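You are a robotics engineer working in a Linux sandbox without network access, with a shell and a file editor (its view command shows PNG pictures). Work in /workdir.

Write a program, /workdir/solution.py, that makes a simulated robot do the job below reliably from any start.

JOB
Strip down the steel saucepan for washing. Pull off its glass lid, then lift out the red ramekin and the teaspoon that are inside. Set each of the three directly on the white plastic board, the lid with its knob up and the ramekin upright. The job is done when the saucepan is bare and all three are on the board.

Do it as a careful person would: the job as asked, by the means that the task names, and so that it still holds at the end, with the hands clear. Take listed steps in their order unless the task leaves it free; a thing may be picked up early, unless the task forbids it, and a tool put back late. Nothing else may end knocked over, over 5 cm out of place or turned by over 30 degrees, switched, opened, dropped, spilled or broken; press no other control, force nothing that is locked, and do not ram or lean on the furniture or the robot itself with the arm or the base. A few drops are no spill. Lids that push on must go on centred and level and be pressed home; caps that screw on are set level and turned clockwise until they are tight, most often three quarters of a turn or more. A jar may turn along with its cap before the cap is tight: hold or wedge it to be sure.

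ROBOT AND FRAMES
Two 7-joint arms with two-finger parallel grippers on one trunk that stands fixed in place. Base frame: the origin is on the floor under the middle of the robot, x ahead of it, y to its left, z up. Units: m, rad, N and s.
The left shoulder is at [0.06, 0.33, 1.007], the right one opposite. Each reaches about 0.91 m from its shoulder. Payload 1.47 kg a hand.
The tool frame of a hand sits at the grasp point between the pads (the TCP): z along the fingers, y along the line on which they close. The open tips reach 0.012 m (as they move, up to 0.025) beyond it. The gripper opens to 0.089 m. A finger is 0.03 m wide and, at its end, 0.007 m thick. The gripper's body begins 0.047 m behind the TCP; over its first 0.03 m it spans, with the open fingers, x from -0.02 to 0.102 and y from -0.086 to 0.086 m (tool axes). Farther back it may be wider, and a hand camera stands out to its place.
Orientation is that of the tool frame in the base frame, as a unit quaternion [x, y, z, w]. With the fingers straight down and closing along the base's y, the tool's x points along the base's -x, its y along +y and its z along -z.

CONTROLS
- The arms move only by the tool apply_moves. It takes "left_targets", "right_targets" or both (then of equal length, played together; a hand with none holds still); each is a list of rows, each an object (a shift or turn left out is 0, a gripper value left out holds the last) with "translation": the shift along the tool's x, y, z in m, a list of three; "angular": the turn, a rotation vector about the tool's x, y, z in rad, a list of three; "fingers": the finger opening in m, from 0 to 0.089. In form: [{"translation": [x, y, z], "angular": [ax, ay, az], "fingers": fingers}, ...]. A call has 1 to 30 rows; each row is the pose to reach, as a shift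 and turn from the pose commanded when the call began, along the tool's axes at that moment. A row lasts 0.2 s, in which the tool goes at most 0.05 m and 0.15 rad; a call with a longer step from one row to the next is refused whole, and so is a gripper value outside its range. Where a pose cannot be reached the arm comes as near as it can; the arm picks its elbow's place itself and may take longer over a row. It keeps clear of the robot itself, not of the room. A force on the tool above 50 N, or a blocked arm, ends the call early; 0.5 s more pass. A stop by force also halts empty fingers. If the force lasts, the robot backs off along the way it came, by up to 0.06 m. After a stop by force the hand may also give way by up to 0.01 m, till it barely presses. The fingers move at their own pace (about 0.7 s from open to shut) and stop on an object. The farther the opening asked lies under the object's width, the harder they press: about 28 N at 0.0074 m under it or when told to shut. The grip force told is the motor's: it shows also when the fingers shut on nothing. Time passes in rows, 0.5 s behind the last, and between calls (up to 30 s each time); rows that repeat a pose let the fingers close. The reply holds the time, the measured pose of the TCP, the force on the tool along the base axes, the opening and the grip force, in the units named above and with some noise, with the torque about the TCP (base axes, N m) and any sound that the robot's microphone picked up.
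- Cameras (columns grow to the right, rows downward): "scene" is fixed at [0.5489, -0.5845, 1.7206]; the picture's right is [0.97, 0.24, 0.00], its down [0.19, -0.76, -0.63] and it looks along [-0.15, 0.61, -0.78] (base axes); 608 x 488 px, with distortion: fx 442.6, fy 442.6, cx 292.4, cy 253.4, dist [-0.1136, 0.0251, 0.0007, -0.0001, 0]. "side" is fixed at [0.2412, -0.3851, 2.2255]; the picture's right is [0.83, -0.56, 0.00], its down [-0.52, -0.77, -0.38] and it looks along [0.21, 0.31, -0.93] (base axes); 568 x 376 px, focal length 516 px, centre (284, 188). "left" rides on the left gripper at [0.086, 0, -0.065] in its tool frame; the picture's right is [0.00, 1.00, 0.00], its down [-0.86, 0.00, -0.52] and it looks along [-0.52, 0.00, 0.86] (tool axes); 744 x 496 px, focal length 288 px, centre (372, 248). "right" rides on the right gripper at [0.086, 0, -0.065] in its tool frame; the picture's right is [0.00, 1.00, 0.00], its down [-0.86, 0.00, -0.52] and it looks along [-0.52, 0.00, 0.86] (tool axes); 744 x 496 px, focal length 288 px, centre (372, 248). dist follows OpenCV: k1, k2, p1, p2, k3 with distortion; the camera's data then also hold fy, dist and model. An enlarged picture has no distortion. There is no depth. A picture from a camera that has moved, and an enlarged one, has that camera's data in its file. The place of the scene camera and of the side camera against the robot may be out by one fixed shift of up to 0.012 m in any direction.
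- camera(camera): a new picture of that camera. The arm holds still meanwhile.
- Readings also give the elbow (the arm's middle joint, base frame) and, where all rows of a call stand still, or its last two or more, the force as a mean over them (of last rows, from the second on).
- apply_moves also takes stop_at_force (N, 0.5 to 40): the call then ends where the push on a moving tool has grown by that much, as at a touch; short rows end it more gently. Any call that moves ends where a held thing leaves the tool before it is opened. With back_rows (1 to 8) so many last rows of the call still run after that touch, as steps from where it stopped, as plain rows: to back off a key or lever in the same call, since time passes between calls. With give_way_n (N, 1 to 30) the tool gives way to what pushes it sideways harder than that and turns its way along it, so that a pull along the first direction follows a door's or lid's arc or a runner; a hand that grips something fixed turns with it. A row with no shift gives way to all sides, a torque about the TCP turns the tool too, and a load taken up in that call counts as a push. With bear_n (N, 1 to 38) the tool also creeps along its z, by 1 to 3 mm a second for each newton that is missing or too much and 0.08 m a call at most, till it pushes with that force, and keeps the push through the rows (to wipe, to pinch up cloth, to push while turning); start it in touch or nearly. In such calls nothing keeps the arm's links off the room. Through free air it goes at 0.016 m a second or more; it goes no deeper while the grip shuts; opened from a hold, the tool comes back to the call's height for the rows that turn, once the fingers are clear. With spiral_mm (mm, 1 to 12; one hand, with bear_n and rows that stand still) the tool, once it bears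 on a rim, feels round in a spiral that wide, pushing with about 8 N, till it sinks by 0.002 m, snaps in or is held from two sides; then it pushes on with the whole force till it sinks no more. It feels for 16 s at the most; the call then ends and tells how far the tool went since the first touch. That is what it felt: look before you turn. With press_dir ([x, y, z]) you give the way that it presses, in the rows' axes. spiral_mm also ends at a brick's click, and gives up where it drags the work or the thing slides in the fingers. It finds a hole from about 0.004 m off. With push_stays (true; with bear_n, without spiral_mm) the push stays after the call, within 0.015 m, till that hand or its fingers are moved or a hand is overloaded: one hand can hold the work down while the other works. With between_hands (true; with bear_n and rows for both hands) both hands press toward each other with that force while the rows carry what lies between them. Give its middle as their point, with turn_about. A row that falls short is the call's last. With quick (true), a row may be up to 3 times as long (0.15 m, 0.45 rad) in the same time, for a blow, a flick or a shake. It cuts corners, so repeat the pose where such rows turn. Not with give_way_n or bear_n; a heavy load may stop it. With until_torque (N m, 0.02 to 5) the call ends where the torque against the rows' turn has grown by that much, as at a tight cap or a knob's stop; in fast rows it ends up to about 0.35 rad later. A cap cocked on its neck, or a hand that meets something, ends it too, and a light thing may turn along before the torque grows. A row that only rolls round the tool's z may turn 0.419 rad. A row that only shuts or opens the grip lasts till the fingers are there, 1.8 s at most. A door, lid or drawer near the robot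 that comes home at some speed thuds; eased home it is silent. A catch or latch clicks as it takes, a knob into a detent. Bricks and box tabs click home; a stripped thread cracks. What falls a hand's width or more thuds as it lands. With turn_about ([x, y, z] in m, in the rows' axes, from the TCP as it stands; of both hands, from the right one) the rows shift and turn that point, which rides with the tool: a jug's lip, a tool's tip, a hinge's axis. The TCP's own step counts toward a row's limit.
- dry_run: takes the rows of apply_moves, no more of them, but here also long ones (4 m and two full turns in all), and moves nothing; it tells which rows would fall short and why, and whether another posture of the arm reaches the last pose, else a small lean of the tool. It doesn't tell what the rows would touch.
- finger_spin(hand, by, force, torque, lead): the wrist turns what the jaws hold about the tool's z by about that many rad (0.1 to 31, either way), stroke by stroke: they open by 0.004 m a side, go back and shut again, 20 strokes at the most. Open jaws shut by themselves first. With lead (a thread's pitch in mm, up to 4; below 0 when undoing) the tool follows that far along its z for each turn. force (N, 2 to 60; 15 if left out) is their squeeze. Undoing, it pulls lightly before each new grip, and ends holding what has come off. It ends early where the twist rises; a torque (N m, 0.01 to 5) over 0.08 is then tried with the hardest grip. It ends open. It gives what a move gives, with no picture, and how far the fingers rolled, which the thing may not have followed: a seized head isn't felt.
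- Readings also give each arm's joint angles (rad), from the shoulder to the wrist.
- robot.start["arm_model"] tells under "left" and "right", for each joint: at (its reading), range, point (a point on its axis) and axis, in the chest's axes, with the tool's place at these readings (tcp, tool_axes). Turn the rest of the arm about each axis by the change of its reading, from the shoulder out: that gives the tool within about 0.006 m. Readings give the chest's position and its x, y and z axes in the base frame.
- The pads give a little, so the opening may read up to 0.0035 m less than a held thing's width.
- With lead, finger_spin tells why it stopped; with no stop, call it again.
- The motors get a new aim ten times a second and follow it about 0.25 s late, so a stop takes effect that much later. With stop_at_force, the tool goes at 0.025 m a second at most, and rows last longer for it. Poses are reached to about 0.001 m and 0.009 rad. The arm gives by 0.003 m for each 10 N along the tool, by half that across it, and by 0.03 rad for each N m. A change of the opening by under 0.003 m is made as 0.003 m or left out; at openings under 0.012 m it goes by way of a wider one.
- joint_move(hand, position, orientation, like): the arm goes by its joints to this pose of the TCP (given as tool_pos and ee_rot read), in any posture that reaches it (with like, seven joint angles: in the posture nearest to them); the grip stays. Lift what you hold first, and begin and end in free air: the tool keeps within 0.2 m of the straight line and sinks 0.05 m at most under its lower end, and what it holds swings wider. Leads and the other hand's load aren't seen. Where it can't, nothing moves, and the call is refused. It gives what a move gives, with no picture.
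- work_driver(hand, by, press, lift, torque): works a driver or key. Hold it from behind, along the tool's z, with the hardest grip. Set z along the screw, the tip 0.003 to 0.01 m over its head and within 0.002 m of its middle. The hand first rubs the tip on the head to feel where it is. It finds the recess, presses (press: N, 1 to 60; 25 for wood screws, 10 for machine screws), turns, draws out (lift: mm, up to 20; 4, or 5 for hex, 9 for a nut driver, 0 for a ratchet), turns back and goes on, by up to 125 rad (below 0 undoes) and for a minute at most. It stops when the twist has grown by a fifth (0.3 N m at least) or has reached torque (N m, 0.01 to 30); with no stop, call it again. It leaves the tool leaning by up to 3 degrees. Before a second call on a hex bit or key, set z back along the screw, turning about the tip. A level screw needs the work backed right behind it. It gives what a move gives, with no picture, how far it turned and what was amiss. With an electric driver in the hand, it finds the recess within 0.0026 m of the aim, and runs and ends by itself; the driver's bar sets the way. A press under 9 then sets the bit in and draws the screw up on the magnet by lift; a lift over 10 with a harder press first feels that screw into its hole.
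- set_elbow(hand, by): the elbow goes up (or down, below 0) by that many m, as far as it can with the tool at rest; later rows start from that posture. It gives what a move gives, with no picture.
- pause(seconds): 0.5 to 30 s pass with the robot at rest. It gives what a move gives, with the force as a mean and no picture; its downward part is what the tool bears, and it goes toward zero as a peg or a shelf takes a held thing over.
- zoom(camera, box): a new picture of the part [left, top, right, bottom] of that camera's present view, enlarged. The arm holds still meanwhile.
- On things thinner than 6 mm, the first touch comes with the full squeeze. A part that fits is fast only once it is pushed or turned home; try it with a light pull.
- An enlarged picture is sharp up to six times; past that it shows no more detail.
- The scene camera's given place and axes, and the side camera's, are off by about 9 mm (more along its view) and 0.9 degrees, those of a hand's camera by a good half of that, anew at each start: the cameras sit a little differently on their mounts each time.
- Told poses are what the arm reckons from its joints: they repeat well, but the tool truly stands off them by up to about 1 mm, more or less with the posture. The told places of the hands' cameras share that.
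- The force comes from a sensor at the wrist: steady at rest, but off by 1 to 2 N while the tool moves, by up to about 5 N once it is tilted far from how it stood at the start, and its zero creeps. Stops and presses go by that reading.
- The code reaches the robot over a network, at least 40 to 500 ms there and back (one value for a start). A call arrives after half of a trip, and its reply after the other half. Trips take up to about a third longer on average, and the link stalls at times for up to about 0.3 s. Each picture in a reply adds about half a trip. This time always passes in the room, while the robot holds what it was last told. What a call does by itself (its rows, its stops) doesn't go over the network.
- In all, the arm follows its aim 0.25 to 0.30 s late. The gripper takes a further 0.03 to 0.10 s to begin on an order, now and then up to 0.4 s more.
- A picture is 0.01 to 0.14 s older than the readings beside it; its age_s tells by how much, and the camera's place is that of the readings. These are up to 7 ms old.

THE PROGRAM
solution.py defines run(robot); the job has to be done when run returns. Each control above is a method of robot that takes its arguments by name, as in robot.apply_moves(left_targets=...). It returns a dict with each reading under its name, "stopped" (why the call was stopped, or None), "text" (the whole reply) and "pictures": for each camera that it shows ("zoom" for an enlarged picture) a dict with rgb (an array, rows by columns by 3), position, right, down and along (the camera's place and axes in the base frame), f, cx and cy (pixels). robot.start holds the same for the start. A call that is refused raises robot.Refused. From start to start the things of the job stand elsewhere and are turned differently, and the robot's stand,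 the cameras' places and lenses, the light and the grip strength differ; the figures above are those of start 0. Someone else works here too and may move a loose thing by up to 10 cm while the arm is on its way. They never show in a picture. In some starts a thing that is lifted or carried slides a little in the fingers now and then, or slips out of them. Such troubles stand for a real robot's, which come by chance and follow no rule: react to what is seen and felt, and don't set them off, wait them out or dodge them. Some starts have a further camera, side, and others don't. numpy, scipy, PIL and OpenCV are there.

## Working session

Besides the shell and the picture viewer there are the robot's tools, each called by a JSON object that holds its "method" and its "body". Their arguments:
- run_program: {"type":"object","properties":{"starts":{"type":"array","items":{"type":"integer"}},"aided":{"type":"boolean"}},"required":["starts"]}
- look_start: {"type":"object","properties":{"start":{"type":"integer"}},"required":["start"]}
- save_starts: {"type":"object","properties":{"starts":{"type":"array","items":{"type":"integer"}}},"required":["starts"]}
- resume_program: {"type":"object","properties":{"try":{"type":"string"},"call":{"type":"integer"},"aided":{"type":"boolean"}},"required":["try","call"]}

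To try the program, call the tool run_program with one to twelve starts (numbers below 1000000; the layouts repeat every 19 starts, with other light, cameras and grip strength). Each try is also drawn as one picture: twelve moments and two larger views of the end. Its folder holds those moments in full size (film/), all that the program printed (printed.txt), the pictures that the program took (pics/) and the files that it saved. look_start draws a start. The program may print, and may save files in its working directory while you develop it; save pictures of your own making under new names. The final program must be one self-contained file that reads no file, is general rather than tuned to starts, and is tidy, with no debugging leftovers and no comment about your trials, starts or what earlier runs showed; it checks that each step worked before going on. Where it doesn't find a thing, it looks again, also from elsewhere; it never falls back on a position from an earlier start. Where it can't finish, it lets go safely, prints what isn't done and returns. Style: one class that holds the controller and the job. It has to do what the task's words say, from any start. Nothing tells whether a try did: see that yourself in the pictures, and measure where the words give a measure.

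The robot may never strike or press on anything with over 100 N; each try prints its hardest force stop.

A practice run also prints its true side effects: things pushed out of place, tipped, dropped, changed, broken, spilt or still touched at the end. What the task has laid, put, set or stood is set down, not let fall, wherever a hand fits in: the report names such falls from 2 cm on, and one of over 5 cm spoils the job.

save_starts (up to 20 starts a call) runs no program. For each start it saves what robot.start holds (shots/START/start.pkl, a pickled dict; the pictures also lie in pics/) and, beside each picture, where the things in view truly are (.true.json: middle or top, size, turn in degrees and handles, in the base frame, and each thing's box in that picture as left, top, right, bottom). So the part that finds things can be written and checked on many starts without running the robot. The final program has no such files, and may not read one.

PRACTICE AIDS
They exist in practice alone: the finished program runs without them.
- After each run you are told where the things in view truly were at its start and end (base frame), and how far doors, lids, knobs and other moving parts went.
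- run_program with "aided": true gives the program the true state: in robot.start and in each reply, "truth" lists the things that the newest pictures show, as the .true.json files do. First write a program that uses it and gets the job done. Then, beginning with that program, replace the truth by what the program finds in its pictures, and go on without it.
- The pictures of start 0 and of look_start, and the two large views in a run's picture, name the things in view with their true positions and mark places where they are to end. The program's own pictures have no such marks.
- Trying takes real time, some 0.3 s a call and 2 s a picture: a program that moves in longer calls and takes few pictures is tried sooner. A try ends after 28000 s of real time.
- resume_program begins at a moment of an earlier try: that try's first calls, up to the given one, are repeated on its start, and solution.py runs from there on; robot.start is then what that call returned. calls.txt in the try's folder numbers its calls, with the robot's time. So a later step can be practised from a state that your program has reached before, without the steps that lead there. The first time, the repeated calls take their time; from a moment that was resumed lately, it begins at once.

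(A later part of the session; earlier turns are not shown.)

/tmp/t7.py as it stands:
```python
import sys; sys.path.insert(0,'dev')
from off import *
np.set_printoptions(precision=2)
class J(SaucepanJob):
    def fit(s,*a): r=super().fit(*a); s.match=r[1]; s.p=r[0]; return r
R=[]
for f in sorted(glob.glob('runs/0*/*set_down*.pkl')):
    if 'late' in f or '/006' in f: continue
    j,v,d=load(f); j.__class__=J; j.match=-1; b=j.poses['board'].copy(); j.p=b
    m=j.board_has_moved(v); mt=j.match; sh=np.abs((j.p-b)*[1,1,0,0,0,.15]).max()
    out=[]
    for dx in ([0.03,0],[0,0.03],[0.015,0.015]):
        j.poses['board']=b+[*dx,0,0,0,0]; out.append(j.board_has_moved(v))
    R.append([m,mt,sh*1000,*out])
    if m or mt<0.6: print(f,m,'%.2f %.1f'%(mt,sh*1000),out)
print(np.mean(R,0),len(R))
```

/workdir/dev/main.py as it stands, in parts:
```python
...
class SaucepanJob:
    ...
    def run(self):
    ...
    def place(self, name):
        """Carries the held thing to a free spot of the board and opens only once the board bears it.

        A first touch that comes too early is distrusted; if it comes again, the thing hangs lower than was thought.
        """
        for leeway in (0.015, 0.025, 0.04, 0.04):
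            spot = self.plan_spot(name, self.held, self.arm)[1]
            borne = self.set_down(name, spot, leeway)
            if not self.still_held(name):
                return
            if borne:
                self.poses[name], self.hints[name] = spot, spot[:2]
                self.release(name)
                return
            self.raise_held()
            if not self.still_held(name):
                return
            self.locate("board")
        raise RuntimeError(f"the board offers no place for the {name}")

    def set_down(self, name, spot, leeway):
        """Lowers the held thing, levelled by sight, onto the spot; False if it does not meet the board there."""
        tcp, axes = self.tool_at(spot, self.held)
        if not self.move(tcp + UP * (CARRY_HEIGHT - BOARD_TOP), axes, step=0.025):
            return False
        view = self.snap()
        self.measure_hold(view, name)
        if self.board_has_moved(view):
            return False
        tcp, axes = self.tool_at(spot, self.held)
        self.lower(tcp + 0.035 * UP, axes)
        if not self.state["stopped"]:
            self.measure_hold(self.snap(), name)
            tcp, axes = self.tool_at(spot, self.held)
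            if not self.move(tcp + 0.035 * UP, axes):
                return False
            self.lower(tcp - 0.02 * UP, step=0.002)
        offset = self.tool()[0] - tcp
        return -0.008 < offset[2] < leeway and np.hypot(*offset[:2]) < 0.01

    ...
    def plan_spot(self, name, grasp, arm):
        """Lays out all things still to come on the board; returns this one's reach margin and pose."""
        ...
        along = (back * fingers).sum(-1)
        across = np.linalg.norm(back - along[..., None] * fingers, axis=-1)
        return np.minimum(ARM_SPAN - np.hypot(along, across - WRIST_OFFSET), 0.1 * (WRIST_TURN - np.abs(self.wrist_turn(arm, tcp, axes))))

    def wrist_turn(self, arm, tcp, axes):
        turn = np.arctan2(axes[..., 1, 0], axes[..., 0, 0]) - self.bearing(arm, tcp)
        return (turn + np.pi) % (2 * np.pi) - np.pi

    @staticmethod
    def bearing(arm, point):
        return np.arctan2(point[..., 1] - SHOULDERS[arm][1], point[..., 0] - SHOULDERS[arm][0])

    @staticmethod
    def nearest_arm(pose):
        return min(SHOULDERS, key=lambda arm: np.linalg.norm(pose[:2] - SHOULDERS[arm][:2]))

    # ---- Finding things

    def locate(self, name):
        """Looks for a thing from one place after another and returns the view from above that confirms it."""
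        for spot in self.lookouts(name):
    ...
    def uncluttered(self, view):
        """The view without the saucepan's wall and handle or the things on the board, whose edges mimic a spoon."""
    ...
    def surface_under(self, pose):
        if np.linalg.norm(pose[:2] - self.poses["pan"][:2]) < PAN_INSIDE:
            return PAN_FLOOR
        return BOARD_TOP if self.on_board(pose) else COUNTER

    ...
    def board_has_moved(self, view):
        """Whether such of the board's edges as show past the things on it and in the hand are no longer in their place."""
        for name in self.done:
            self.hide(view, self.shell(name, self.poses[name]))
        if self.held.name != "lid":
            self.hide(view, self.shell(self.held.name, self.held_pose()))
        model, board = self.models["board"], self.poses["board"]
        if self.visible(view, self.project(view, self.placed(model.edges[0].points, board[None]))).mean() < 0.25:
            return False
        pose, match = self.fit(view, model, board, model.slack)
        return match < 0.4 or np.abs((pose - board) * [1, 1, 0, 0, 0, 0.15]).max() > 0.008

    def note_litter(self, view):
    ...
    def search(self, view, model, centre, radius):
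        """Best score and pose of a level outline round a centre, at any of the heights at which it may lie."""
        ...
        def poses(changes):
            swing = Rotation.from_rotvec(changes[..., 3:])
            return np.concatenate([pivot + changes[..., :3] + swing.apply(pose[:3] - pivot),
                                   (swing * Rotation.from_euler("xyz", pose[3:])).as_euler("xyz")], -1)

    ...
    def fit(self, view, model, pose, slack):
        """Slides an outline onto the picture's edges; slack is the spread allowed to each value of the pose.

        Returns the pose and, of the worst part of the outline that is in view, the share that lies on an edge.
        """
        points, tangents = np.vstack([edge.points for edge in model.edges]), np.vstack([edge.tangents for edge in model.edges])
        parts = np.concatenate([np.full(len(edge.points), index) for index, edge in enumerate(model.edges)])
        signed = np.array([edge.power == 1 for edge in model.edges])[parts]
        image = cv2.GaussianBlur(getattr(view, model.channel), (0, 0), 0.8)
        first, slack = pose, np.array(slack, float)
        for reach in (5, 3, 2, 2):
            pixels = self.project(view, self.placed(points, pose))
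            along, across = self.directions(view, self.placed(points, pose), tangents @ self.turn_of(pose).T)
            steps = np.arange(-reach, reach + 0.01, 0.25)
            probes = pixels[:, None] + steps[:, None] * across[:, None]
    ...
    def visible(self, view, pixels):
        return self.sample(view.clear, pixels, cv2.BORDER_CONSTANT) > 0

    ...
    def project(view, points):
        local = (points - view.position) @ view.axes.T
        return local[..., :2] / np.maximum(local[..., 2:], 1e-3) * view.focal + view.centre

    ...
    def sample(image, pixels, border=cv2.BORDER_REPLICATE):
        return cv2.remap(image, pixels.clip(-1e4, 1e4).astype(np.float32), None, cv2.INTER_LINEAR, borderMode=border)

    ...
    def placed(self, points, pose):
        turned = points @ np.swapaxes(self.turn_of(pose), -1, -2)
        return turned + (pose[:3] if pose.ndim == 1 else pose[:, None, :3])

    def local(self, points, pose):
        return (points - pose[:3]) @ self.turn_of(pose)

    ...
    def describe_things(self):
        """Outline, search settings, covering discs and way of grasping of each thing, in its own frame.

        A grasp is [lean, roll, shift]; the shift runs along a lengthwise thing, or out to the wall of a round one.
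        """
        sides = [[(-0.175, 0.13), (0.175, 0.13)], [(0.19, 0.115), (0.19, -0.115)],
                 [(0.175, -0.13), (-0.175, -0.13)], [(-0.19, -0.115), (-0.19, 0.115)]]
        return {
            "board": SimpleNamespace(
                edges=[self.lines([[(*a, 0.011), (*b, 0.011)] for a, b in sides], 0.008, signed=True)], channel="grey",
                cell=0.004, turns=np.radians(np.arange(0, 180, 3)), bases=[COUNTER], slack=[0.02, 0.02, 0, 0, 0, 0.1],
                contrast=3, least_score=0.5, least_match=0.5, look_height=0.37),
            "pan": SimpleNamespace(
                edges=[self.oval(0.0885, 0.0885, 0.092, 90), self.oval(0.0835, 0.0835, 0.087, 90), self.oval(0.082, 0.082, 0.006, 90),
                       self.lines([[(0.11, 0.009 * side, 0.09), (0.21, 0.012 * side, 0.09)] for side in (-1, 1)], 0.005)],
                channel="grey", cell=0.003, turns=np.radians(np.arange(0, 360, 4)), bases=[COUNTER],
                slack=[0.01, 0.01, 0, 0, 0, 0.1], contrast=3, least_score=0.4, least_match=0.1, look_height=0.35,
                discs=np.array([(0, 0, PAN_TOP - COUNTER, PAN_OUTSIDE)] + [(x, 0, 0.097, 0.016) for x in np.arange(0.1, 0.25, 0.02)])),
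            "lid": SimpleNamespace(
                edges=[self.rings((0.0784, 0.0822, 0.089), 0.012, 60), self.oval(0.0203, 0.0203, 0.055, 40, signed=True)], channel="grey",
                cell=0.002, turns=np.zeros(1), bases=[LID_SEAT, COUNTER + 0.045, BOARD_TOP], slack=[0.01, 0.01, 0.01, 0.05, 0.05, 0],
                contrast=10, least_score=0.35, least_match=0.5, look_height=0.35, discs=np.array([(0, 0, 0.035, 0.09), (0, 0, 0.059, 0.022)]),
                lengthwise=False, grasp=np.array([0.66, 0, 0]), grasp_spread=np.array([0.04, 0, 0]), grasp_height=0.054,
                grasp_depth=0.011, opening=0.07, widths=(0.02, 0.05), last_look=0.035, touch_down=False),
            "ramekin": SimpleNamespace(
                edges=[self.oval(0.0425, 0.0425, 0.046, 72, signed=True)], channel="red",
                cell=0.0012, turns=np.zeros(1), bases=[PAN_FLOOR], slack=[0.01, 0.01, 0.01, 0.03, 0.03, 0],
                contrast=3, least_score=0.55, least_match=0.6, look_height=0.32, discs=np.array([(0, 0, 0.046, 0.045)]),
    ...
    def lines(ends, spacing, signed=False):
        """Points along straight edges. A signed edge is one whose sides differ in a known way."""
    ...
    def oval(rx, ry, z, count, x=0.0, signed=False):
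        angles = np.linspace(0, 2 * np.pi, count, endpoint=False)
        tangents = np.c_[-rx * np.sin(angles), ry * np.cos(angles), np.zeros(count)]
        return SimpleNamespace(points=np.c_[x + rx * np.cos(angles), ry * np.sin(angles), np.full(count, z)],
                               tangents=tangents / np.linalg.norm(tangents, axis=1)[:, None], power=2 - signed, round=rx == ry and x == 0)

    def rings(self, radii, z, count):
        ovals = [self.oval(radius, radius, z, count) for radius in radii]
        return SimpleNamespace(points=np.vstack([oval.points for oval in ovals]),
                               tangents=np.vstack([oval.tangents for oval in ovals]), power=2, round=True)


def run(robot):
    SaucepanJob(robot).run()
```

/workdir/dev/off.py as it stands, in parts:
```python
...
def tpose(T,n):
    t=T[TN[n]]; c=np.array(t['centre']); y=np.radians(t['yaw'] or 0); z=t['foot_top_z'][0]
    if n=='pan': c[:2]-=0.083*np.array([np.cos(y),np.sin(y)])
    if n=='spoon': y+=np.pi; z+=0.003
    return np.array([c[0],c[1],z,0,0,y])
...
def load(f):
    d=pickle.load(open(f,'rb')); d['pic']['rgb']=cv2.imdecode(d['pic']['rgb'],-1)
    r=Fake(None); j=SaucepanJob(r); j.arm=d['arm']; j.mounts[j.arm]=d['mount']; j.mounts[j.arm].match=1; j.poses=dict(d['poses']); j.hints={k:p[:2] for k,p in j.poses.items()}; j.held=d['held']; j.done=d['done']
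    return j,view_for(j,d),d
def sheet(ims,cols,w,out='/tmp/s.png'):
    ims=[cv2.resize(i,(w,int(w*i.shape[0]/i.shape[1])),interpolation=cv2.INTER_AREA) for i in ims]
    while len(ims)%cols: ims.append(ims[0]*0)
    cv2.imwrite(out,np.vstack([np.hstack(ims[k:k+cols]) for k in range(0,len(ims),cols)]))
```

```bash
cd /workdir && python3 - <<'E'
s=open('dev/main.py').read()
def rep(a,b,n=1):
    global s
    assert s.count(a)==n,(s.count(a),a)
    s=s.replace(a,b)
rep('''        A first touch that comes too early is distrusted; if it comes again, the thing hangs lower than was thought.
        """
        for leeway in (0.015, 0.025, 0.04, 0.04):
            spot = self.plan_spot(name, self.held, self.arm)[1]
            borne = self.set_down(name, spot, leeway)''','''        An early touch is distrusted at first; if it keeps coming, the thing hangs lower than was thought.
        """
        for wary in (True, True, False, False):
            spot = self.plan_spot(name, self.held, self.arm)[1]
            borne = self.set_down(name, spot, wary)''')
rep("def set_down(self, name, spot, leeway):","def set_down(self, name, spot, wary):")
rep("if self.board_has_moved(view):","if wary and self.board_has_moved(view):")
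rep("offset[2] < leeway and","offset[2] < (0.015 if wary else 0.04) and")
rep('''        if self.visible(view, self.project(view, self.placed(model.edges[0].points, board[None]))).mean() < 0.25:
            return False
        pose, match = self.fit(view, model, board, model.slack)
        return match < 0.4 or np.abs((pose - board) * [1, 1, 0, 0, 0, 0.15]).max() > 0.008
''','''        sides = [side for side in model.sides if self.visible(view, self.project(view, self.placed(side.points, board[None]))).mean() > 0.3]
        if not sides:
            return False
        pose, match = self.fit(view, SimpleNamespace(edges=sides, channel=model.channel), board, model.slack)
        return match < 0.15 or np.abs((pose - board) * [1, 1, 0, 0, 0, 0.15]).max() > 0.008
''')
rep('''        sides = [[(-0.175, 0.13), (0.175, 0.13)], [(0.19, 0.115), (0.19, -0.115)],
                 [(0.175, -0.13), (-0.175, -0.13)], [(-0.19, -0.115), (-0.19, 0.115)]]
''','''        sides = [self.lines([[(*a, 0.011), (*b, 0.011)]], 0.008, signed=True)
                 for a, b in (((-0.175, 0.13), (0.175, 0.13)), ((0.19, 0.115), (0.19, -0.115)),
                              ((0.175, -0.13), (-0.175, -0.13)), ((-0.19, -0.115), (-0.19, 0.115)))]
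        rim = [self.oval(radius, radius, 0.012, 60) for radius in (0.0784, 0.0822, 0.089)]
''')
rep('''edges=[self.lines([[(*a, 0.011), (*b, 0.011)] for a, b in sides], 0.008, signed=True)], channel="grey",''','''edges=[self.joined(sides)], sides=sides, channel="grey",''')
rep("self.rings((0.0784, 0.0822, 0.089), 0.012, 60)","self.joined(rim)")
i=s.index("    def rings("); j=s.index("\n\ndef run(robot)")
s=s[:i]+'''    @staticmethod
    def joined(edges):
        return SimpleNamespace(points=np.vstack([edge.points for edge in edges]), tangents=np.vstack([edge.tangents for edge in edges]),
                               power=edges[0].power, round=edges[0].round)
'''+s[j:]
rep('''        points, tangents = np.vstack([edge.points for edge in model.edges]), np.vstack([edge.tangents for edge in model.edges])
''','''        outline = self.joined(model.edges)
        points, tangents = outline.points, outline.tangents
''')
open('dev/main.py','w').write(s)
E
sed -i 's/leeway/wary/g' dev/wrap.py; sed -i 's/if m or mt<0.6/if m or 0<=mt<0.5/' /tmp/t7.py; python3 /tmp/t7.py
```

```text
runs/009_start10/06_set_down_lid.pkl False 0.21 1.3 [np.True_, np.True_, np.False_]
runs/009_start14/15_set_down_lid.pkl True 0.00 0.9 [np.True_, np.True_, np.True_]
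runs/009_start14/67_set_down_lid.pkl False 0.33 1.2 [np.False_, np.True_, np.True_]
runs/009_start15/12_set_down_ramekin.pkl False 0.47 2.2 [np.True_, np.False_, np.True_]
runs/009_start15/32_set_down_spoon.pkl True 0.07 0.6 [np.True_, np.False_, np.True_]
runs/009_start2/06_set_down_lid.pkl True 0.00 1.0 [np.True_, np.True_, np.True_]
runs/009_start3/06_set_down_lid.pkl False 0.43 1.6 [np.False_, np.True_, np.True_]
runs/009_start8/06_set_down_lid.pkl False 0.47 1.5 [np.True_, np.True_, np.True_]
runs/009_start9/06_set_down_lid.pkl True 0.07 2.1 [np.True_, np.False_, np.True_]
runs/009_start9/22_set_down_spoon.pkl False 0.26 3.5 [np.False_, np.True_, np.True_]
runs/009_start9/25_set_down_spoon.pkl False 0.15 3.6 [np.False_, np.True_, np.True_]
runs/012_start17/06_set_down_lid.pkl True 0.00 0.4 [np.True_, np.True_, np.True_]
runs/012_start4/07_set_down_lid.pkl False 0.43 1.8 [np.True_, np.False_, np.False_]
[0.07 0.77 1.88 0.55 0.6  0.93] 73
```

```bash
cd /workdir && python3 - <<'E'
s=open('dev/main.py').read()
def rep(a,b,n=1):
    global s
    assert s.count(a)==n,(s.count(a),a)
    s=s.replace(a,b)
rep('''        sides = [side for side in model.sides if self.visible(view, self.project(view, self.placed(side.points, board[None]))).mean() > 0.3]
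        if not sides:
            return False
        pose, match = self.fit(view, SimpleNamespace(edges=sides, channel=model.channel), board, model.slack)
        return match < 0.15 or''','''        if self.visible(view, self.project(view, self.placed(model.edges[0].points, board[None]))).mean() < 0.25:
            return False
        pose, match = self.fit(view, model, board, model.slack)
        return match < 0.4 or''')
rep('''        sides = [self.lines([[(*a, 0.011), (*b, 0.011)]], 0.008, signed=True)
                 for a, b in (((-0.175, 0.13), (0.175, 0.13)), ((0.19, 0.115), (0.19, -0.115)),
                              ((0.175, -0.13), (-0.175, -0.13)), ((-0.19, -0.115), (-0.19, 0.115)))]
''','''        sides = [[(-0.175, 0.13), (0.175, 0.13)], [(0.19, 0.115), (0.19, -0.115)],
                 [(0.175, -0.13), (-0.175, -0.13)], [(-0.19, -0.115), (-0.19, 0.115)]]
''')
rep('''edges=[self.joined(sides)], sides=sides, channel="grey",''','''edges=[self.lines([[(*a, 0.011), (*b, 0.011)] for a, b in sides], 0.008, signed=True)], channel="grey",''')
open('dev/main.py','w').write(s)
E
python3 /tmp/t7.py; cat dev/main.py dev/wrap.py > solution.py
```

```text
[0.   0.48 1.59 0.29 0.4  0.88] 73
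```

{"method": "run_program", "body": {"starts": [14,15], "aided": true}}

```text
start 14: the program ran to its end; ended at 188 s after 94 calls; force stops 0; side effects: none; picture: runs/013_start14/film.png
truly, at the start (base frame, m): saucepan lid middle [0.562, 0.25, 1.015], turned -90.0 degrees; plastic board middle [0.488, -0.161, 0.906], turned 1.0 degrees; ramekin middle [0.587, 0.25, 0.928], turned -90.0 degrees; teaspoon middle [0.533, 0.248, 0.912], turned -89.0 degrees; saucepan middle [0.562, 0.167, 0.949], turned -90.0 degrees
truly, at the end (base frame, m): saucepan lid middle [0.529, -0.153, 0.941], turned -114.0 degrees; plastic board middle [0.488, -0.161, 0.906], turned 1.0 degrees; ramekin middle [0.384, -0.1, 0.934], turned -72.0 degrees; teaspoon middle [0.393, -0.243, 0.918], turned -13.0 degrees; wire clamp bow middle [0.792, -0.067, 1.021], slid to 0.0015 (shut 0.0, open 0.009); wooden jar lid middle [0.8, -0.1, 1.021], turned to -0.0 degrees (shut 0.0, open 125.0); wire clamp loop middle [0.792, -0.068, 1.005], turned to -0.5 degrees (shut 0.0, open 235.0); heap of mustard middle [0.745, -0.156, 0.927]; little mustard dish middle [0.745, -0.157, 0.918], turned -95.0 degrees; wire clamp lever middle [0.791, -0.063, 0.982], turned to -0.0 degrees (shut 0.0, open 155.0); clip-top mustard jar middle [0.8, -0.099, 0.957], turned -76.0 degrees; saucepan middle [0.562, 0.167, 0.949], turned -90.0 degrees; utensil drawer middle [0.556, -0.2, 0.768], slid to 0.0 (shut 0.0, open 0.34); frankfurter sausage middle [0.8, -0.203, 0.927]; hot dog bun middle [0.806, -0.21, 0.931]
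truly, parts that move: cutlery drawer slides from 0 (shut) to 340 (open) mm: 0 at the start, 0 to 0 on the way, 0 at the end; wooden jar lid turns from 0 (shut) to 125 (open) degrees: -0 at the start, -0 to -0 on the way, -0 at the end; wire clamp lever turns from 0 (shut) to 155 (open) degrees: -0 at the start, -0 to -0 on the way, -0 at the end; utensil drawer slides from 0 (shut) to 340 (open) mm: 0 at the start, 0 to 0 on the way, 0 at the end; wire clamp bow slides from 0 (shut) to 9 (open) mm: 1.5 at the start, 1.5 to 1.5 on the way, 1.5 at the end; wire clamp loop turns from 0 (shut) to 235 (open) degrees: -0.5 at the start, -0.5 to -0.5 on the way, -0.5 at the end
Done: the saucepan is bare, and lid, ramekin and teaspoon are on the board.
t 187.4 ['pick failed spoon']

start 15: the program ran to its end; ended at 162 s after 85 calls; force stops 0; side effects: none; picture: runs/013_start15/film.png
truly, at the start (base frame, m): saucepan lid middle [0.613, 0.2, 1.015], turned -90.0 degrees; plastic board middle [0.508, -0.334, 0.905], turned -99.0 degrees; ramekin middle [0.638, 0.2, 0.928], turned -90.0 degrees; saucepan middle [0.613, 0.117, 0.949], turned -90.0 degrees
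truly, at the end (base frame, m): saucepan lid middle [0.469, -0.378, 0.94], turned -132.0 degrees; plastic board middle [0.508, -0.334, 0.905], turned -99.0 degrees; ramekin middle [0.505, -0.235, 0.934], turned -82.0 degrees; teaspoon middle [0.431, -0.206, 0.918], turned -82.0 degrees; utensil drawer middle [0.606, -0.25, 0.768], slid to 0.0 (shut 0.0, open 0.34); saucepan middle [0.61, 0.114, 0.949], turned -90.0 degrees
truly, parts that move: cutlery drawer slides from 0 (shut) to 340 (open) mm: 0 at the start, 0 to 0 on the way, 0 at the end; utensil drawer slides from 0 (shut) to 340 (open) mm: 0 at the start, 0 to 0 on the way, 0 at the end; wooden jar lid turns from 0 (shut) to 125 (open) degrees: -0 at the start, -0 to -0 on the way, -0 at the end; wire clamp bow slides from 0 (shut) to 9 (open) mm: 1.5 at the start, 1.5 to 1.5 on the way, 1.5 at the end; wire clamp lever turns from 0 (shut) to 155 (open) degrees: -0 at the start, -0 to -0 on the way, -0 at the end; hob power key slides from 0 (shut) to 2 (open) mm: -0 at the start, -0 to -0 on the way, -0 at the end
Done: the saucepan is bare, and lid, ramekin and teaspoon are on the board.
t 161.8 []
```

```bash
cd /workdir && python3 - <<'E'
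import pickle,glob
for f in sorted(glob.glob('runs/013_start15/*.pkl')):
    d=pickle.load(open(f,'rb')); print(f[17:],d['truth']['saucepan']['centre'] if 'saucepan' in d['fresh'] else '',end=' ; ')
E
echo; grep -E 'apply|grasp|follow (spoon|ramekin|pan)' runs/013_start15/log.txt | sed -n '20,80p' | cut -c1-150
```

```text
01_look_pan.pkl [0.613, 0.117, 0.949] ; 02_look_board.pkl  ; 03_look_lid.pkl [0.613, 0.117, 0.949] ; 04_approach_lid.pkl [0.613, 0.117, 0.949] ; 05_approach_lid_late.pkl [0.613, 0.117, 0.949] ; 06_set_down_lid.pkl  ; 07_set_down_lid_late.pkl  ; 08_look_board.pkl  ; 09_look_ramekin.pkl [0.613, 0.117, 0.949] ; 10_approach_ramekin.pkl [0.613, 0.117, 0.949] ; 11_approach_ramekin_late.pkl [0.613, 0.117, 0.949] ; 12_set_down_ramekin.pkl  ; 13_set_down_ramekin_late.pkl  ; 14_look_board.pkl  ; 15_look_spoon.pkl [0.612, 0.117, 0.949] ; 16_approach_spoon.pkl [0.612, 0.117, 0.949] ; 17_approach_spoon_late.pkl [0.612, 0.117, 0.949] ; 18_set_down_spoon.pkl [0.61, 0.114, 0.949] ; 19_set_down_spoon_late.pkl [0.61, 0.114, 0.949] ; 20_look_board.pkl  ; 21_look_spoon.pkl [0.61, 0.114, 0.949] ; 
  58.0 #30    apply l 3 [0.4574, -0.2596, 1.1691] F [0.8, 0.4, 0.0] w 0.0887 q [1.0, 0.4, 0.0, 1.1, -0.0, 1.0, 0.0]  
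  61.5 #33 follow pan True match 0.64 [0.6111 0.1997 0.9    0.     0.     4.7182] err [-2  0  0]
  61.5 #33 follow ramekin True match 0.98 [0.637  0.2005 0.9051 0.     0.     0.    ] err [-1  1  0]
  61.5 #33 grasp ramekin left [-67.  17.  -6.] [-0.037  -0.0085  0.0508] reach 0.100 clear 0.011
  61.5 #33 grasp ramekin left [-72.  17.  -4.] [-0.0385 -0.005   0.0509] reach 0.102 clear 0.009
  66.2 #34    apply l 11 [0.5977, 0.1961, 1.0592] F [0.7, 0.3, -0.4] w 0.0887 q [0.3, 0.2, -0.2, 1.6, 0.3, 1.3, -1.2]  
  66.2 #35 follow ramekin True match 0.98 [0.6374 0.2009 0.9057 0.     0.     0.    ] err [-1  1  1]
  68.0 #36    apply l 1 [0.5983, 0.1955, 1.0588] F [0.8, 0.4, 0.1] w 0.0203 q [0.3, 0.2, -0.2, 1.6, 0.4, 1.3, -1.3]  
  69.5 #37    apply l 3 [0.5983, 0.1956, 1.0587] F [0.8, 0.5, 0.2] w 0.0203 q [0.3, 0.2, -0.2, 1.6, 0.4, 1.3, -1.3]  
  73.1 #38    apply l 14 [0.5996, 0.1964, 0.9913] F [0.7, 0.2, -0.4] w 0.0203 q [0.3, 0.2, -0.2, 1.7, 0.4, 1.2, -1.3]  
  73.1 #39 follow ramekin True match 0.98 [0.6382 0.2007 0.9054 0.     0.     0.    ] err [0 1 0]
  75.5 #40    apply l 7 [0.5991, 0.1962, 0.9566] F [0.4, 0.8, -0.1] w 0.0203 q [0.3, 0.3, -0.2, 1.8, 0.4, 1.1, -1.3]  
  77.3 #41    apply l 3 [0.6003, 0.1964, 0.96] F [0.3, 0.7, 3.2] w 0.0088 q [0.3, 0.2, -0.2, 1.8, 0.4, 1.1, -1.3]  
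  79.2 #42    apply l 6 [0.6006, 0.1961, 1.07] F [0.6, -0.1, -2.1] w 0.0079 q [0.3, 0.2, -0.2, 1.5, 0.3, 1.4, -1.2]  
  84.0 #43    apply l 19 [0.4703, -0.2419, 1.074] F [0.8, 0.8, -1.8] w 0.0079 q [0.9, 0.7, 0.0, 0.8, 0.1, 1.3, -0.3]  
  88.3 #45    apply l 15 [0.4665, -0.2467, 0.9998] F [0.8, 0.2, -1.4] w 0.0079 q [0.9, 0.6, 0.0, 1.1, 0.1, 1.1, -0.3]  
  89.7 #47    apply l 1 [0.4665, -0.2465, 1.0006] F [0.6, -0.1, -1.9] w 0.0079 q [0.9, 0.7, 0.0, 1.1, 0.1, 1.1, -0.3]  
  94.8 #48    apply l 28 [0.4666, -0.2454, 0.9645] F [0.8, 0.6, -1.1] w 0.0079 q [0.9, 0.6, 0.0, 1.2, 0.0, 1.0, -0.3] row 22 (left hand): the force on
  96.0 #49    apply l 10 [0.4665, -0.2458, 0.9649] F [0.7, 0.0, -0.8] w 0.0079 q [0.9, 0.7, 0.0, 1.2, 0.0, 1.0, -0.3] row 3 (left hand): the force on 
  97.6 #50    apply l 3 [0.4664, -0.2457, 0.965] F [0.3, 0.3, 0.0] w 0.0236 q [0.9, 0.7, 0.0, 1.2, 0.0, 1.0, -0.3]  
  99.5 #51    apply l 5 [0.4667, -0.2451, 1.0593] F [0.3, 0.7, 0.0] w 0.0236 q [0.9, 0.7, 0.0, 0.9, 0.0, 1.3, -0.3]  
 101.5 #52    apply l 3 [0.4346, -0.1999, 1.1284] F [0.2, 0.3, -0.1] w 0.0236 q [0.9, 0.5, 0.0, 1.0, 0.0, 1.4, -0.3]  
 105.4 #54    apply l 3 [0.4571, -0.2612, 1.1687] F [0.7, 0.2, -0.3] w 0.0884 q [1.0, 0.4, 0.0, 1.1, -0.0, 1.0, 0.0]  
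 105.4 #55 follow ramekin True match 0.94 [ 0.5043 -0.2343  0.9069  0.      0.      0.    ] err [-1  1 -4]
 108.1 #57 follow pan True match 0.83 [0.611  0.2004 0.9    0.     0.     4.7091] err [-1  0  0]
 108.1 #57 follow spoon True match 0.66 [0.5819 0.1962 0.905  0.     0.     1.6006] err [-1 -2  0]
 108.1 #57 grasp spoon left [-88.  17. -14.] [-0.0046 -0.0058  0.0303] reach 0.061 clear 0.006
 108.1 #57 grasp spoon left [-88.  17. -13.] [-0.0024 -0.0055  0.0304] reach 0.064 clear 0.006
 113.8 #58    apply l 14 [0.5887, 0.1937, 1.06] F [0.2, 0.5, -0.4] w 0.0884 q [0.3, 0.4, -0.2, 1.2, 0.4, 1.7, -1.5]  
 113.8 #59 follow spoon True match 0.64 [0.5794 0.1908 0.905  0.     0.     1.5531] err [-4 -7  0]
 116.2 #60    apply l 1 [0.5845, 0.188, 1.0602] F [0.5, 0.5, -0.3] w 0.0223 q [0.3, 0.4, -0.2, 1.2, 0.4, 1.7, -1.5]  
 117.6 #61    apply l 3 [0.5845, 0.1881, 1.0601] F [0.4, 0.4, -0.4] w 0.0223 q [0.3, 0.4, -0.2, 1.2, 0.4, 1.7, -1.5]  
 122.3 #62    apply l 20 [0.5848, 0.1875, 0.96] F [0.2, 0.5, -0.3] w 0.0223 q [0.3, 0.4, -0.2, 1.5, 0.4, 1.4, -1.6]  
 122.3 #63 follow spoon True match 0.47 [0.5803 0.1916 0.905  0.     0.     1.546 ] err [-3 -6  0]
 123.5 #64    apply l 1 [0.586, 0.1893, 0.9602] F [0.3, 0.5, -0.1] w 0.0223 q [0.3, 0.4, -0.2, 1.5, 0.4, 1.5, -1.6]  
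 127.1 #65    apply l 19 [0.5865, 0.1893, 0.9378] F [0.3, 0.2, 0.2] w 0.0223 q [0.3, 0.4, -0.2, 1.5, 0.4, 1.4, -1.6] row 14 (left hand): the force on 
 128.6 #66    apply l 8 [0.586, 0.1889, 0.9363] F [-0.3, 0.5, 0.8] w 0.022 q [0.3, 0.4, -0.2, 1.5, 0.4, 1.4, -1.6] row 4 (left hand): the force on the
 130.3 #67    apply l 3 [0.5863, 0.1904, 0.9397] F [0.0, 1.8, 5.6] w 0.0076 q [0.3, 0.4, -0.2, 1.5, 0.4, 1.4, -1.6]  
 132.3 #68    apply l 6 [0.5851, 0.1886, 1.0497] F [0.1, 0.6, -0.7] w 0.0032 q [0.2, 0.4, -0.2, 1.3, 0.4, 1.7, -1.5]  
 133.6 #69    apply l 3 [0.5849, 0.1886, 1.0499] F [0.0, 0.6, -0.5] w 0.0032 q [0.2, 0.4, -0.2, 1.3, 0.4, 1.7, -1.5]  
 138.2 #70    apply l 18 [0.4297, -0.2122, 1.0548] F [0.4, 0.5, -0.3] w 0.0032 q [0.8, 0.6, 0.1, 1.0, 0.3, 1.4, -0.8]  
 142.3 #72    apply l 15 [0.4284, -0.212, 0.98] F [0.1, 0.6, -0.2] w 0.0032 q [0.8, 0.6, 0.1, 1.2, 0.4, 1.2, -0.8]  
 143.5 #74    apply l 1 [0.429, -0.2112, 0.9813] F [0.4, 0.4, -0.4] w 0.0032 q [0.8, 0.6, 0.1, 1.3, 0.4, 1.2, -0.8]  
 147.8 #75    apply l 28 [0.4297, -0.2124, 0.9525] F [0.6, 0.6, 0.2] w 0.0032 q [0.8, 0.6, 0.1, 1.3, 0.4, 1.2, -0.9] row 18 (left hand): the force on 
 149.2 #76    apply l 14 [0.43, -0.2127, 0.9521] F [0.4, 0.9, 0.3] w 0.0032 q [0.8, 0.6, 0.1, 1.3, 0.4, 1.2, -0.9] row 4 (left hand): the force on the
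 150.5 #77    apply l 3 [0.4302, -0.2129, 0.9526] F [0.9, 0.2, 0.5] w 0.0032 q [0.8, 0.6, 0.1, 1.3, 0.4, 1.2, -0.8]  
 152.0 #78    apply l 3 [0.4298, -0.2124, 0.9522] F [0.5, 0.5, -0.3] w 0.0259 q [0.8, 0.6, 0.1, 1.3, 0.4, 1.2, -0.8]  
 154.1 #79    apply l 6 [0.4298, -0.2119, 1.0596] F [0.1, 0.5, 0.0] w 0.0259 q [0.8, 0.6, 0.1, 1.0, 0.3, 1.5, -0.7]  
 155.6 #80    apply l 3 [0.3999, -0.1692, 1.1299] F [0.2, 0.6, -0.1] w 0.0259 q [0.8, 0.4, 0.1, 1.1, 0.3, 1.6, -0.7]  
 159.1 #82    apply l 3 [0.4573, -0.2605, 1.1686] F [0.8, 0.3, 0.0] w 0.0887 q [1.0, 0.4, -0.1, 1.1, 0.0, 1.0, -0.0]  
 159.1 #83 follow ramekin True match 0.95 [ 0.5039 -0.2342  0.9077  0.      0.      0.    ] err [-1  1 -3]
 159.1 #83 follow spoon True match 0.40 [ 0.3971 -0.2129  0.9115  0.      0.      1.7   ] err [-34  -7   0]
 161.8 #85 follow spoon True match 0.68 [ 0.4305 -0.2069  0.9115  0.      0.      1.756 ] err [-1 -1  0]
```

View /workdir/runs/013_start15/film.png

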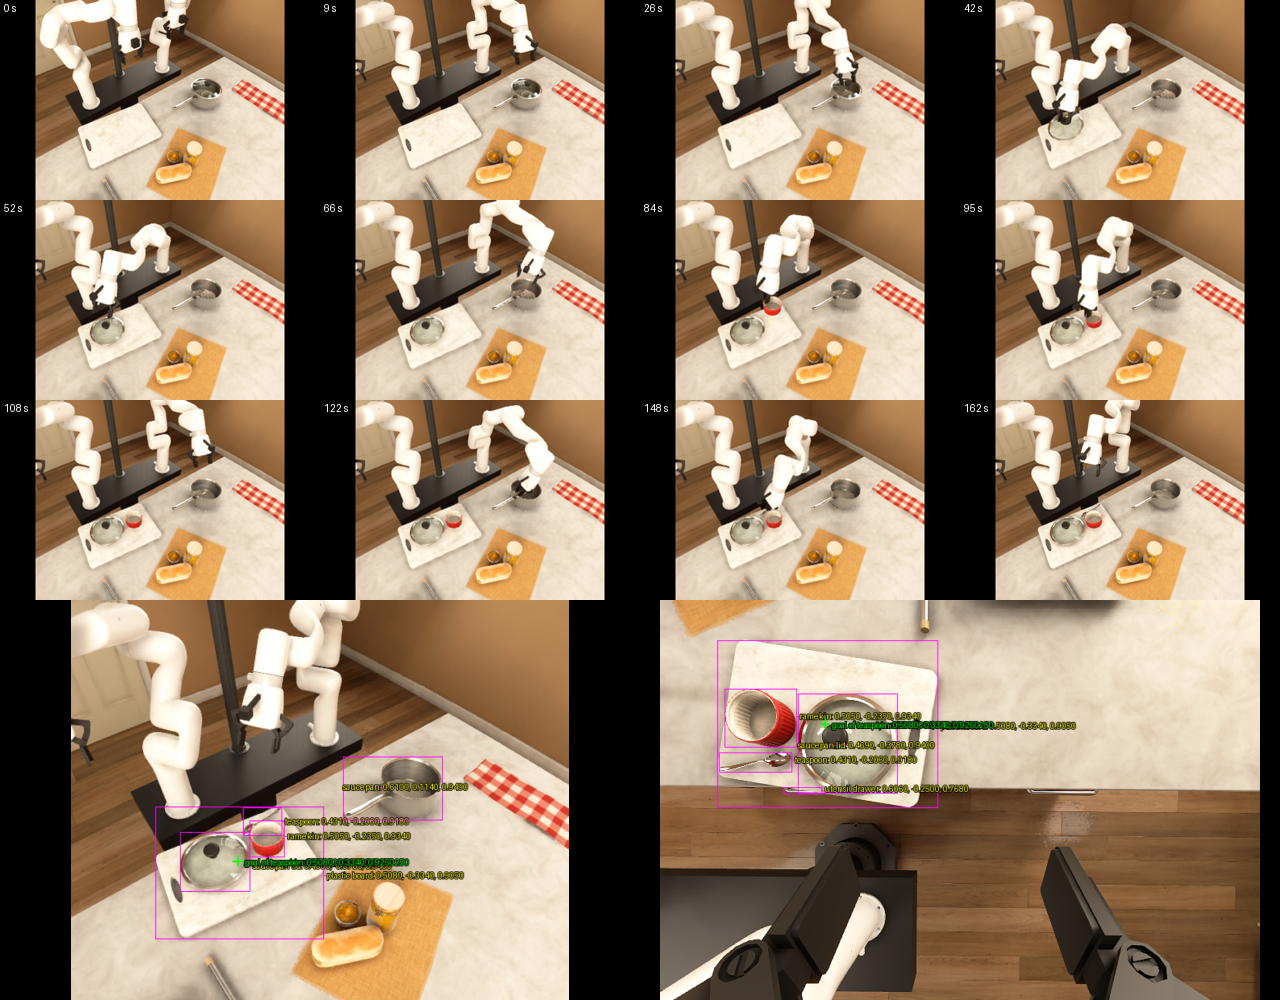

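```bash
cd /workdir && cat > /tmp/t8.py <<'E'
import sys; sys.path.insert(0,'dev')
from off import *
ims=[]
fs=[f for s in ('013_start15','009_start7','009_start10','009_start9') for f in sorted(glob.glob(f'runs/{s}/*_spoon*.pkl')) if 'set_down' not in f][:]
for f in fs:
    j,v,d=load(f)
    if 'teaspoon' not in d['fresh']: continue
    t=d['truth']['teaspoon']; p=tpose(d['truth'],'spoon'); p[2]=j.surface_under(p)
    x,y=np.meshgrid(np.arange(-0.085,0.085,0.0002),np.arange(0.022,-0.022,-0.0002))
    im=j.sample(v.rgb,j.project(v,j.placed(np.dstack([x,y,np.full_like(x,0.008)]),p))).astype(np.uint8)[...,::-1].copy()
    for e in j.models['spoon'].edges:
        for q in e.points: cv2.circle(im,(int((q[0]+0.085)/0.0002),int((0.022-q[1])/0.0002)),1,(0,255,0),-1)
    cv2.putText(im,f[5:]+' %d'%t['tilt'],(5,15),0,0.5,(0,0,255)); ims.append(im)
sheet(ims[:16],2,850)
E
python3 /tmp/t8.py
```

```text
(no output)
```

View /tmp/s.png

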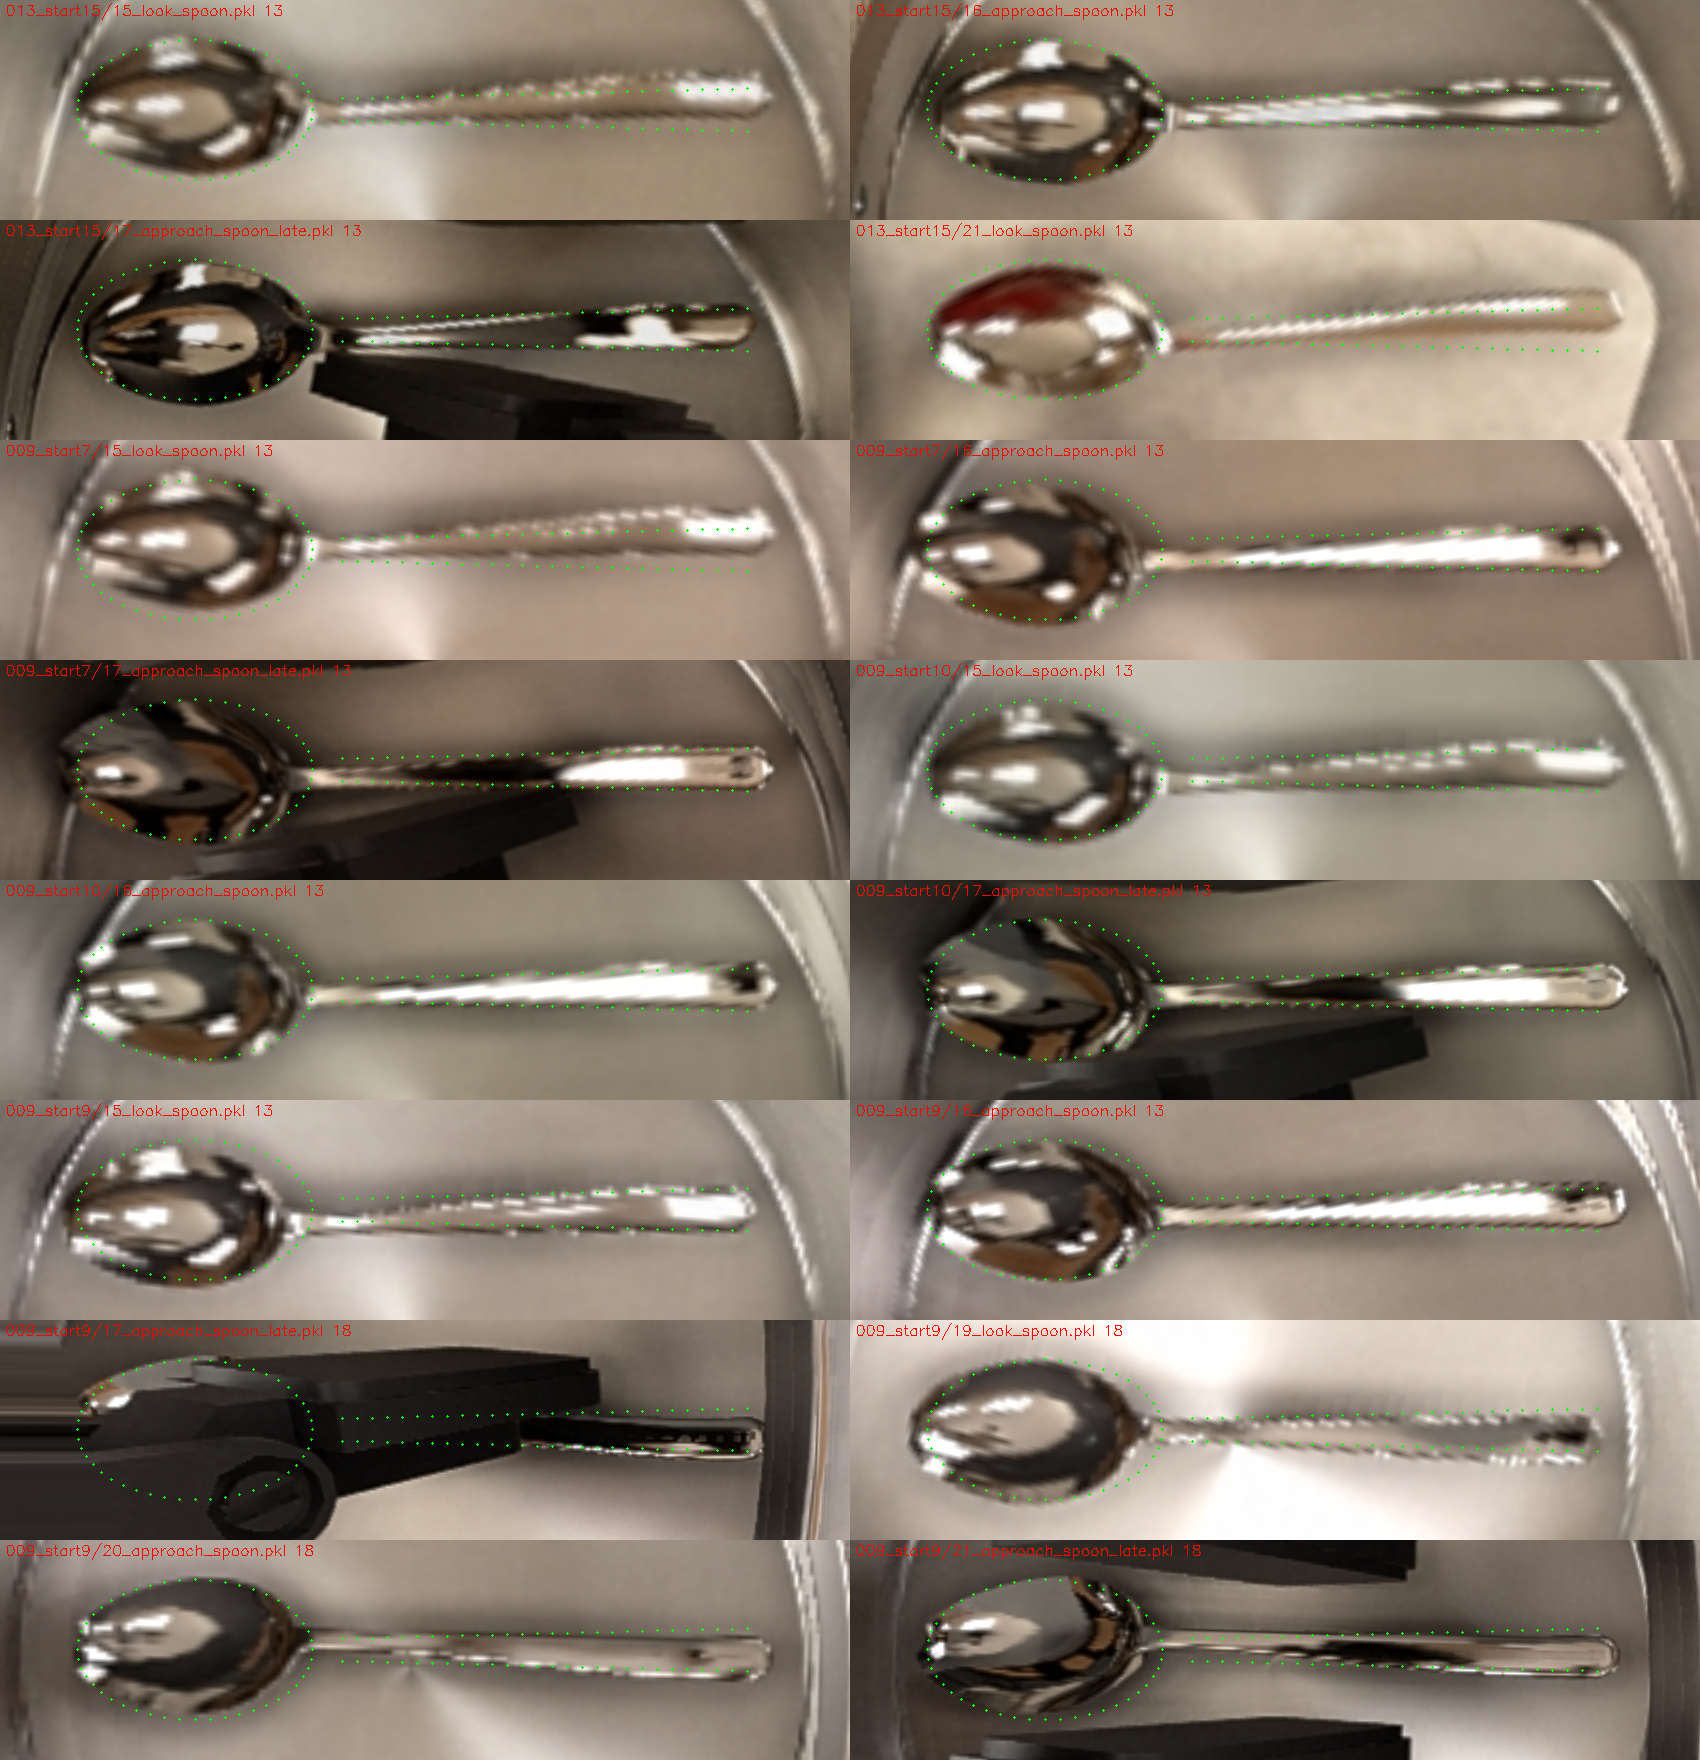

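```bash
cd /workdir && cat > /tmp/t9.py <<'E'
import sys; sys.path.insert(0,'dev')
from off import *
np.set_printoptions(precision=2)
D=[]
for f in sorted(glob.glob('runs/0*/*_spoon*.pkl')):
    if 'set_down' in f or '/006' in f: continue
    j,v,d=load(f)
    if 'teaspoon' not in d['fresh']: continue
    p=tpose(d['truth'],'spoon'); p[2]=j.surface_under(p)
    if 'late' in f and np.linalg.norm(j.poses['spoon'][:2]-p[:2])>0.012: continue
    if 'late' not in f: v=j.uncluttered(v)
    del v.rgb,v.red,d['pic']; D.append((j,v,p,f))
print(len(D))
J=D[0][0]
def cap(n):
    o=J.oval(0.0035,0.004,0.006,2*n,x=0.067); k=o.points[:,0]>0.0675; o.points=o.points[k]; o.tangents=o.tangents[k]; return o
def handle(z0=0.008,z1=0.008): return J.lines([[(-0.018, 0.0022 * s, z0), (0.066, 0.0043 * s, z1)] for s in (-1, 1)], 0.003)
V={'base':[handle(),J.oval(0.0235,0.014,0.009,48,x=-0.046)],
   'signed':[handle(),J.oval(0.0235,0.014,0.009,48,x=-0.046,signed=True)],
   'cap':[J.joined([handle(),cap(16)]),J.oval(0.0235,0.014,0.009,48,x=-0.046)],
   'cap signed':[J.joined([handle(),cap(16)]),J.oval(0.0235,0.014,0.009,48,x=-0.046,signed=True)],
   'cap signed z':[J.joined([handle(0.011,0.005),cap(16)]),J.oval(0.0235,0.0138,0.009,48,x=-0.0465,signed=True)],
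   }
for k,edges in V.items():
    R=[]
    for j,v,p,f in D:
        m=j.models['spoon']; m.edges=edges
        if 'late' in f: sc,q=np.nan,prev
        else: sc,q=j.search(v,m,p[:2]+0.01,0.05)
        q=np.r_[q[:2],p[2],q[3:]]; e0=j.local(q[:3],p)[:2]*1000
        q,mt=j.fit(v,m,q,m.slack); prev=q
        R.append([sc,mt,*e0,*(j.local(q[:3],p)[:2]*1000),np.degrees((q[5]-p[5]+np.pi)%(2*np.pi)-np.pi)])
    R=np.array(R); print(k,'\n mean',np.nanmean(R,0),'\n sd  ',np.nanstd(R,0),'\n min ',np.nanmin(R,0),'\n max ',np.nanmax(R,0))
E
python3 /tmp/t9.py
```

```text
49
base 
 mean [ 0.65  0.6  -2.83  1.91 -2.69  1.44  1.56] 
 sd   [0.07 0.11 2.21 2.45 2.45 2.05 2.33] 
 min  [ 0.56  0.29 -9.44 -4.4  -9.41 -3.25 -4.61] 
 max  [0.81 0.83 0.55 6.59 1.42 5.53 7.1 ]
signed 
 mean [ 0.68  0.56 -0.91  0.99 -1.35  0.72  8.2 ] 
 sd   [ 0.06  0.12  4.2   3.42  4.31  2.79 34.08] 
 min  [  0.61   0.28 -13.74  -5.46 -13.74  -5.28  -3.58] 
 max  [  0.9    0.83   8.48   7.15   9.11   6.47 173.87]
cap 
 mean [ 0.6   0.59 -2.55  0.82 -2.3   0.75  0.7 ] 
 sd   [0.06 0.11 2.02 2.24 1.94 1.64 1.79] 
 min  [ 0.51  0.36 -9.44 -3.96 -8.84 -3.08 -2.56] 
 max  [0.75 0.79 0.75 7.27 1.56 5.27 5.29]
cap signed 
 mean [ 0.64  0.53 -1.39  0.47 -1.75  0.31  0.78] 
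 sd   [0.05 0.14 2.82 2.31 2.57 1.73 1.89] 
 min  [ 0.56  0.22 -7.96 -4.16 -6.12 -4.35 -3.41] 
 max  [0.82 0.72 5.98 6.51 6.18 4.32 6.54]
cap signed z 
 mean [ 0.62  0.49 -0.44  0.6  -0.67  0.12  1.07] 
 sd   [0.05 0.15 3.4  2.18 3.42 1.43 2.13] 
 min  [ 0.56  0.19 -6.57 -3.96 -5.79 -3.13 -3.47] 
 max  [0.83 0.71 7.01 6.33 7.19 4.34 5.22]
```

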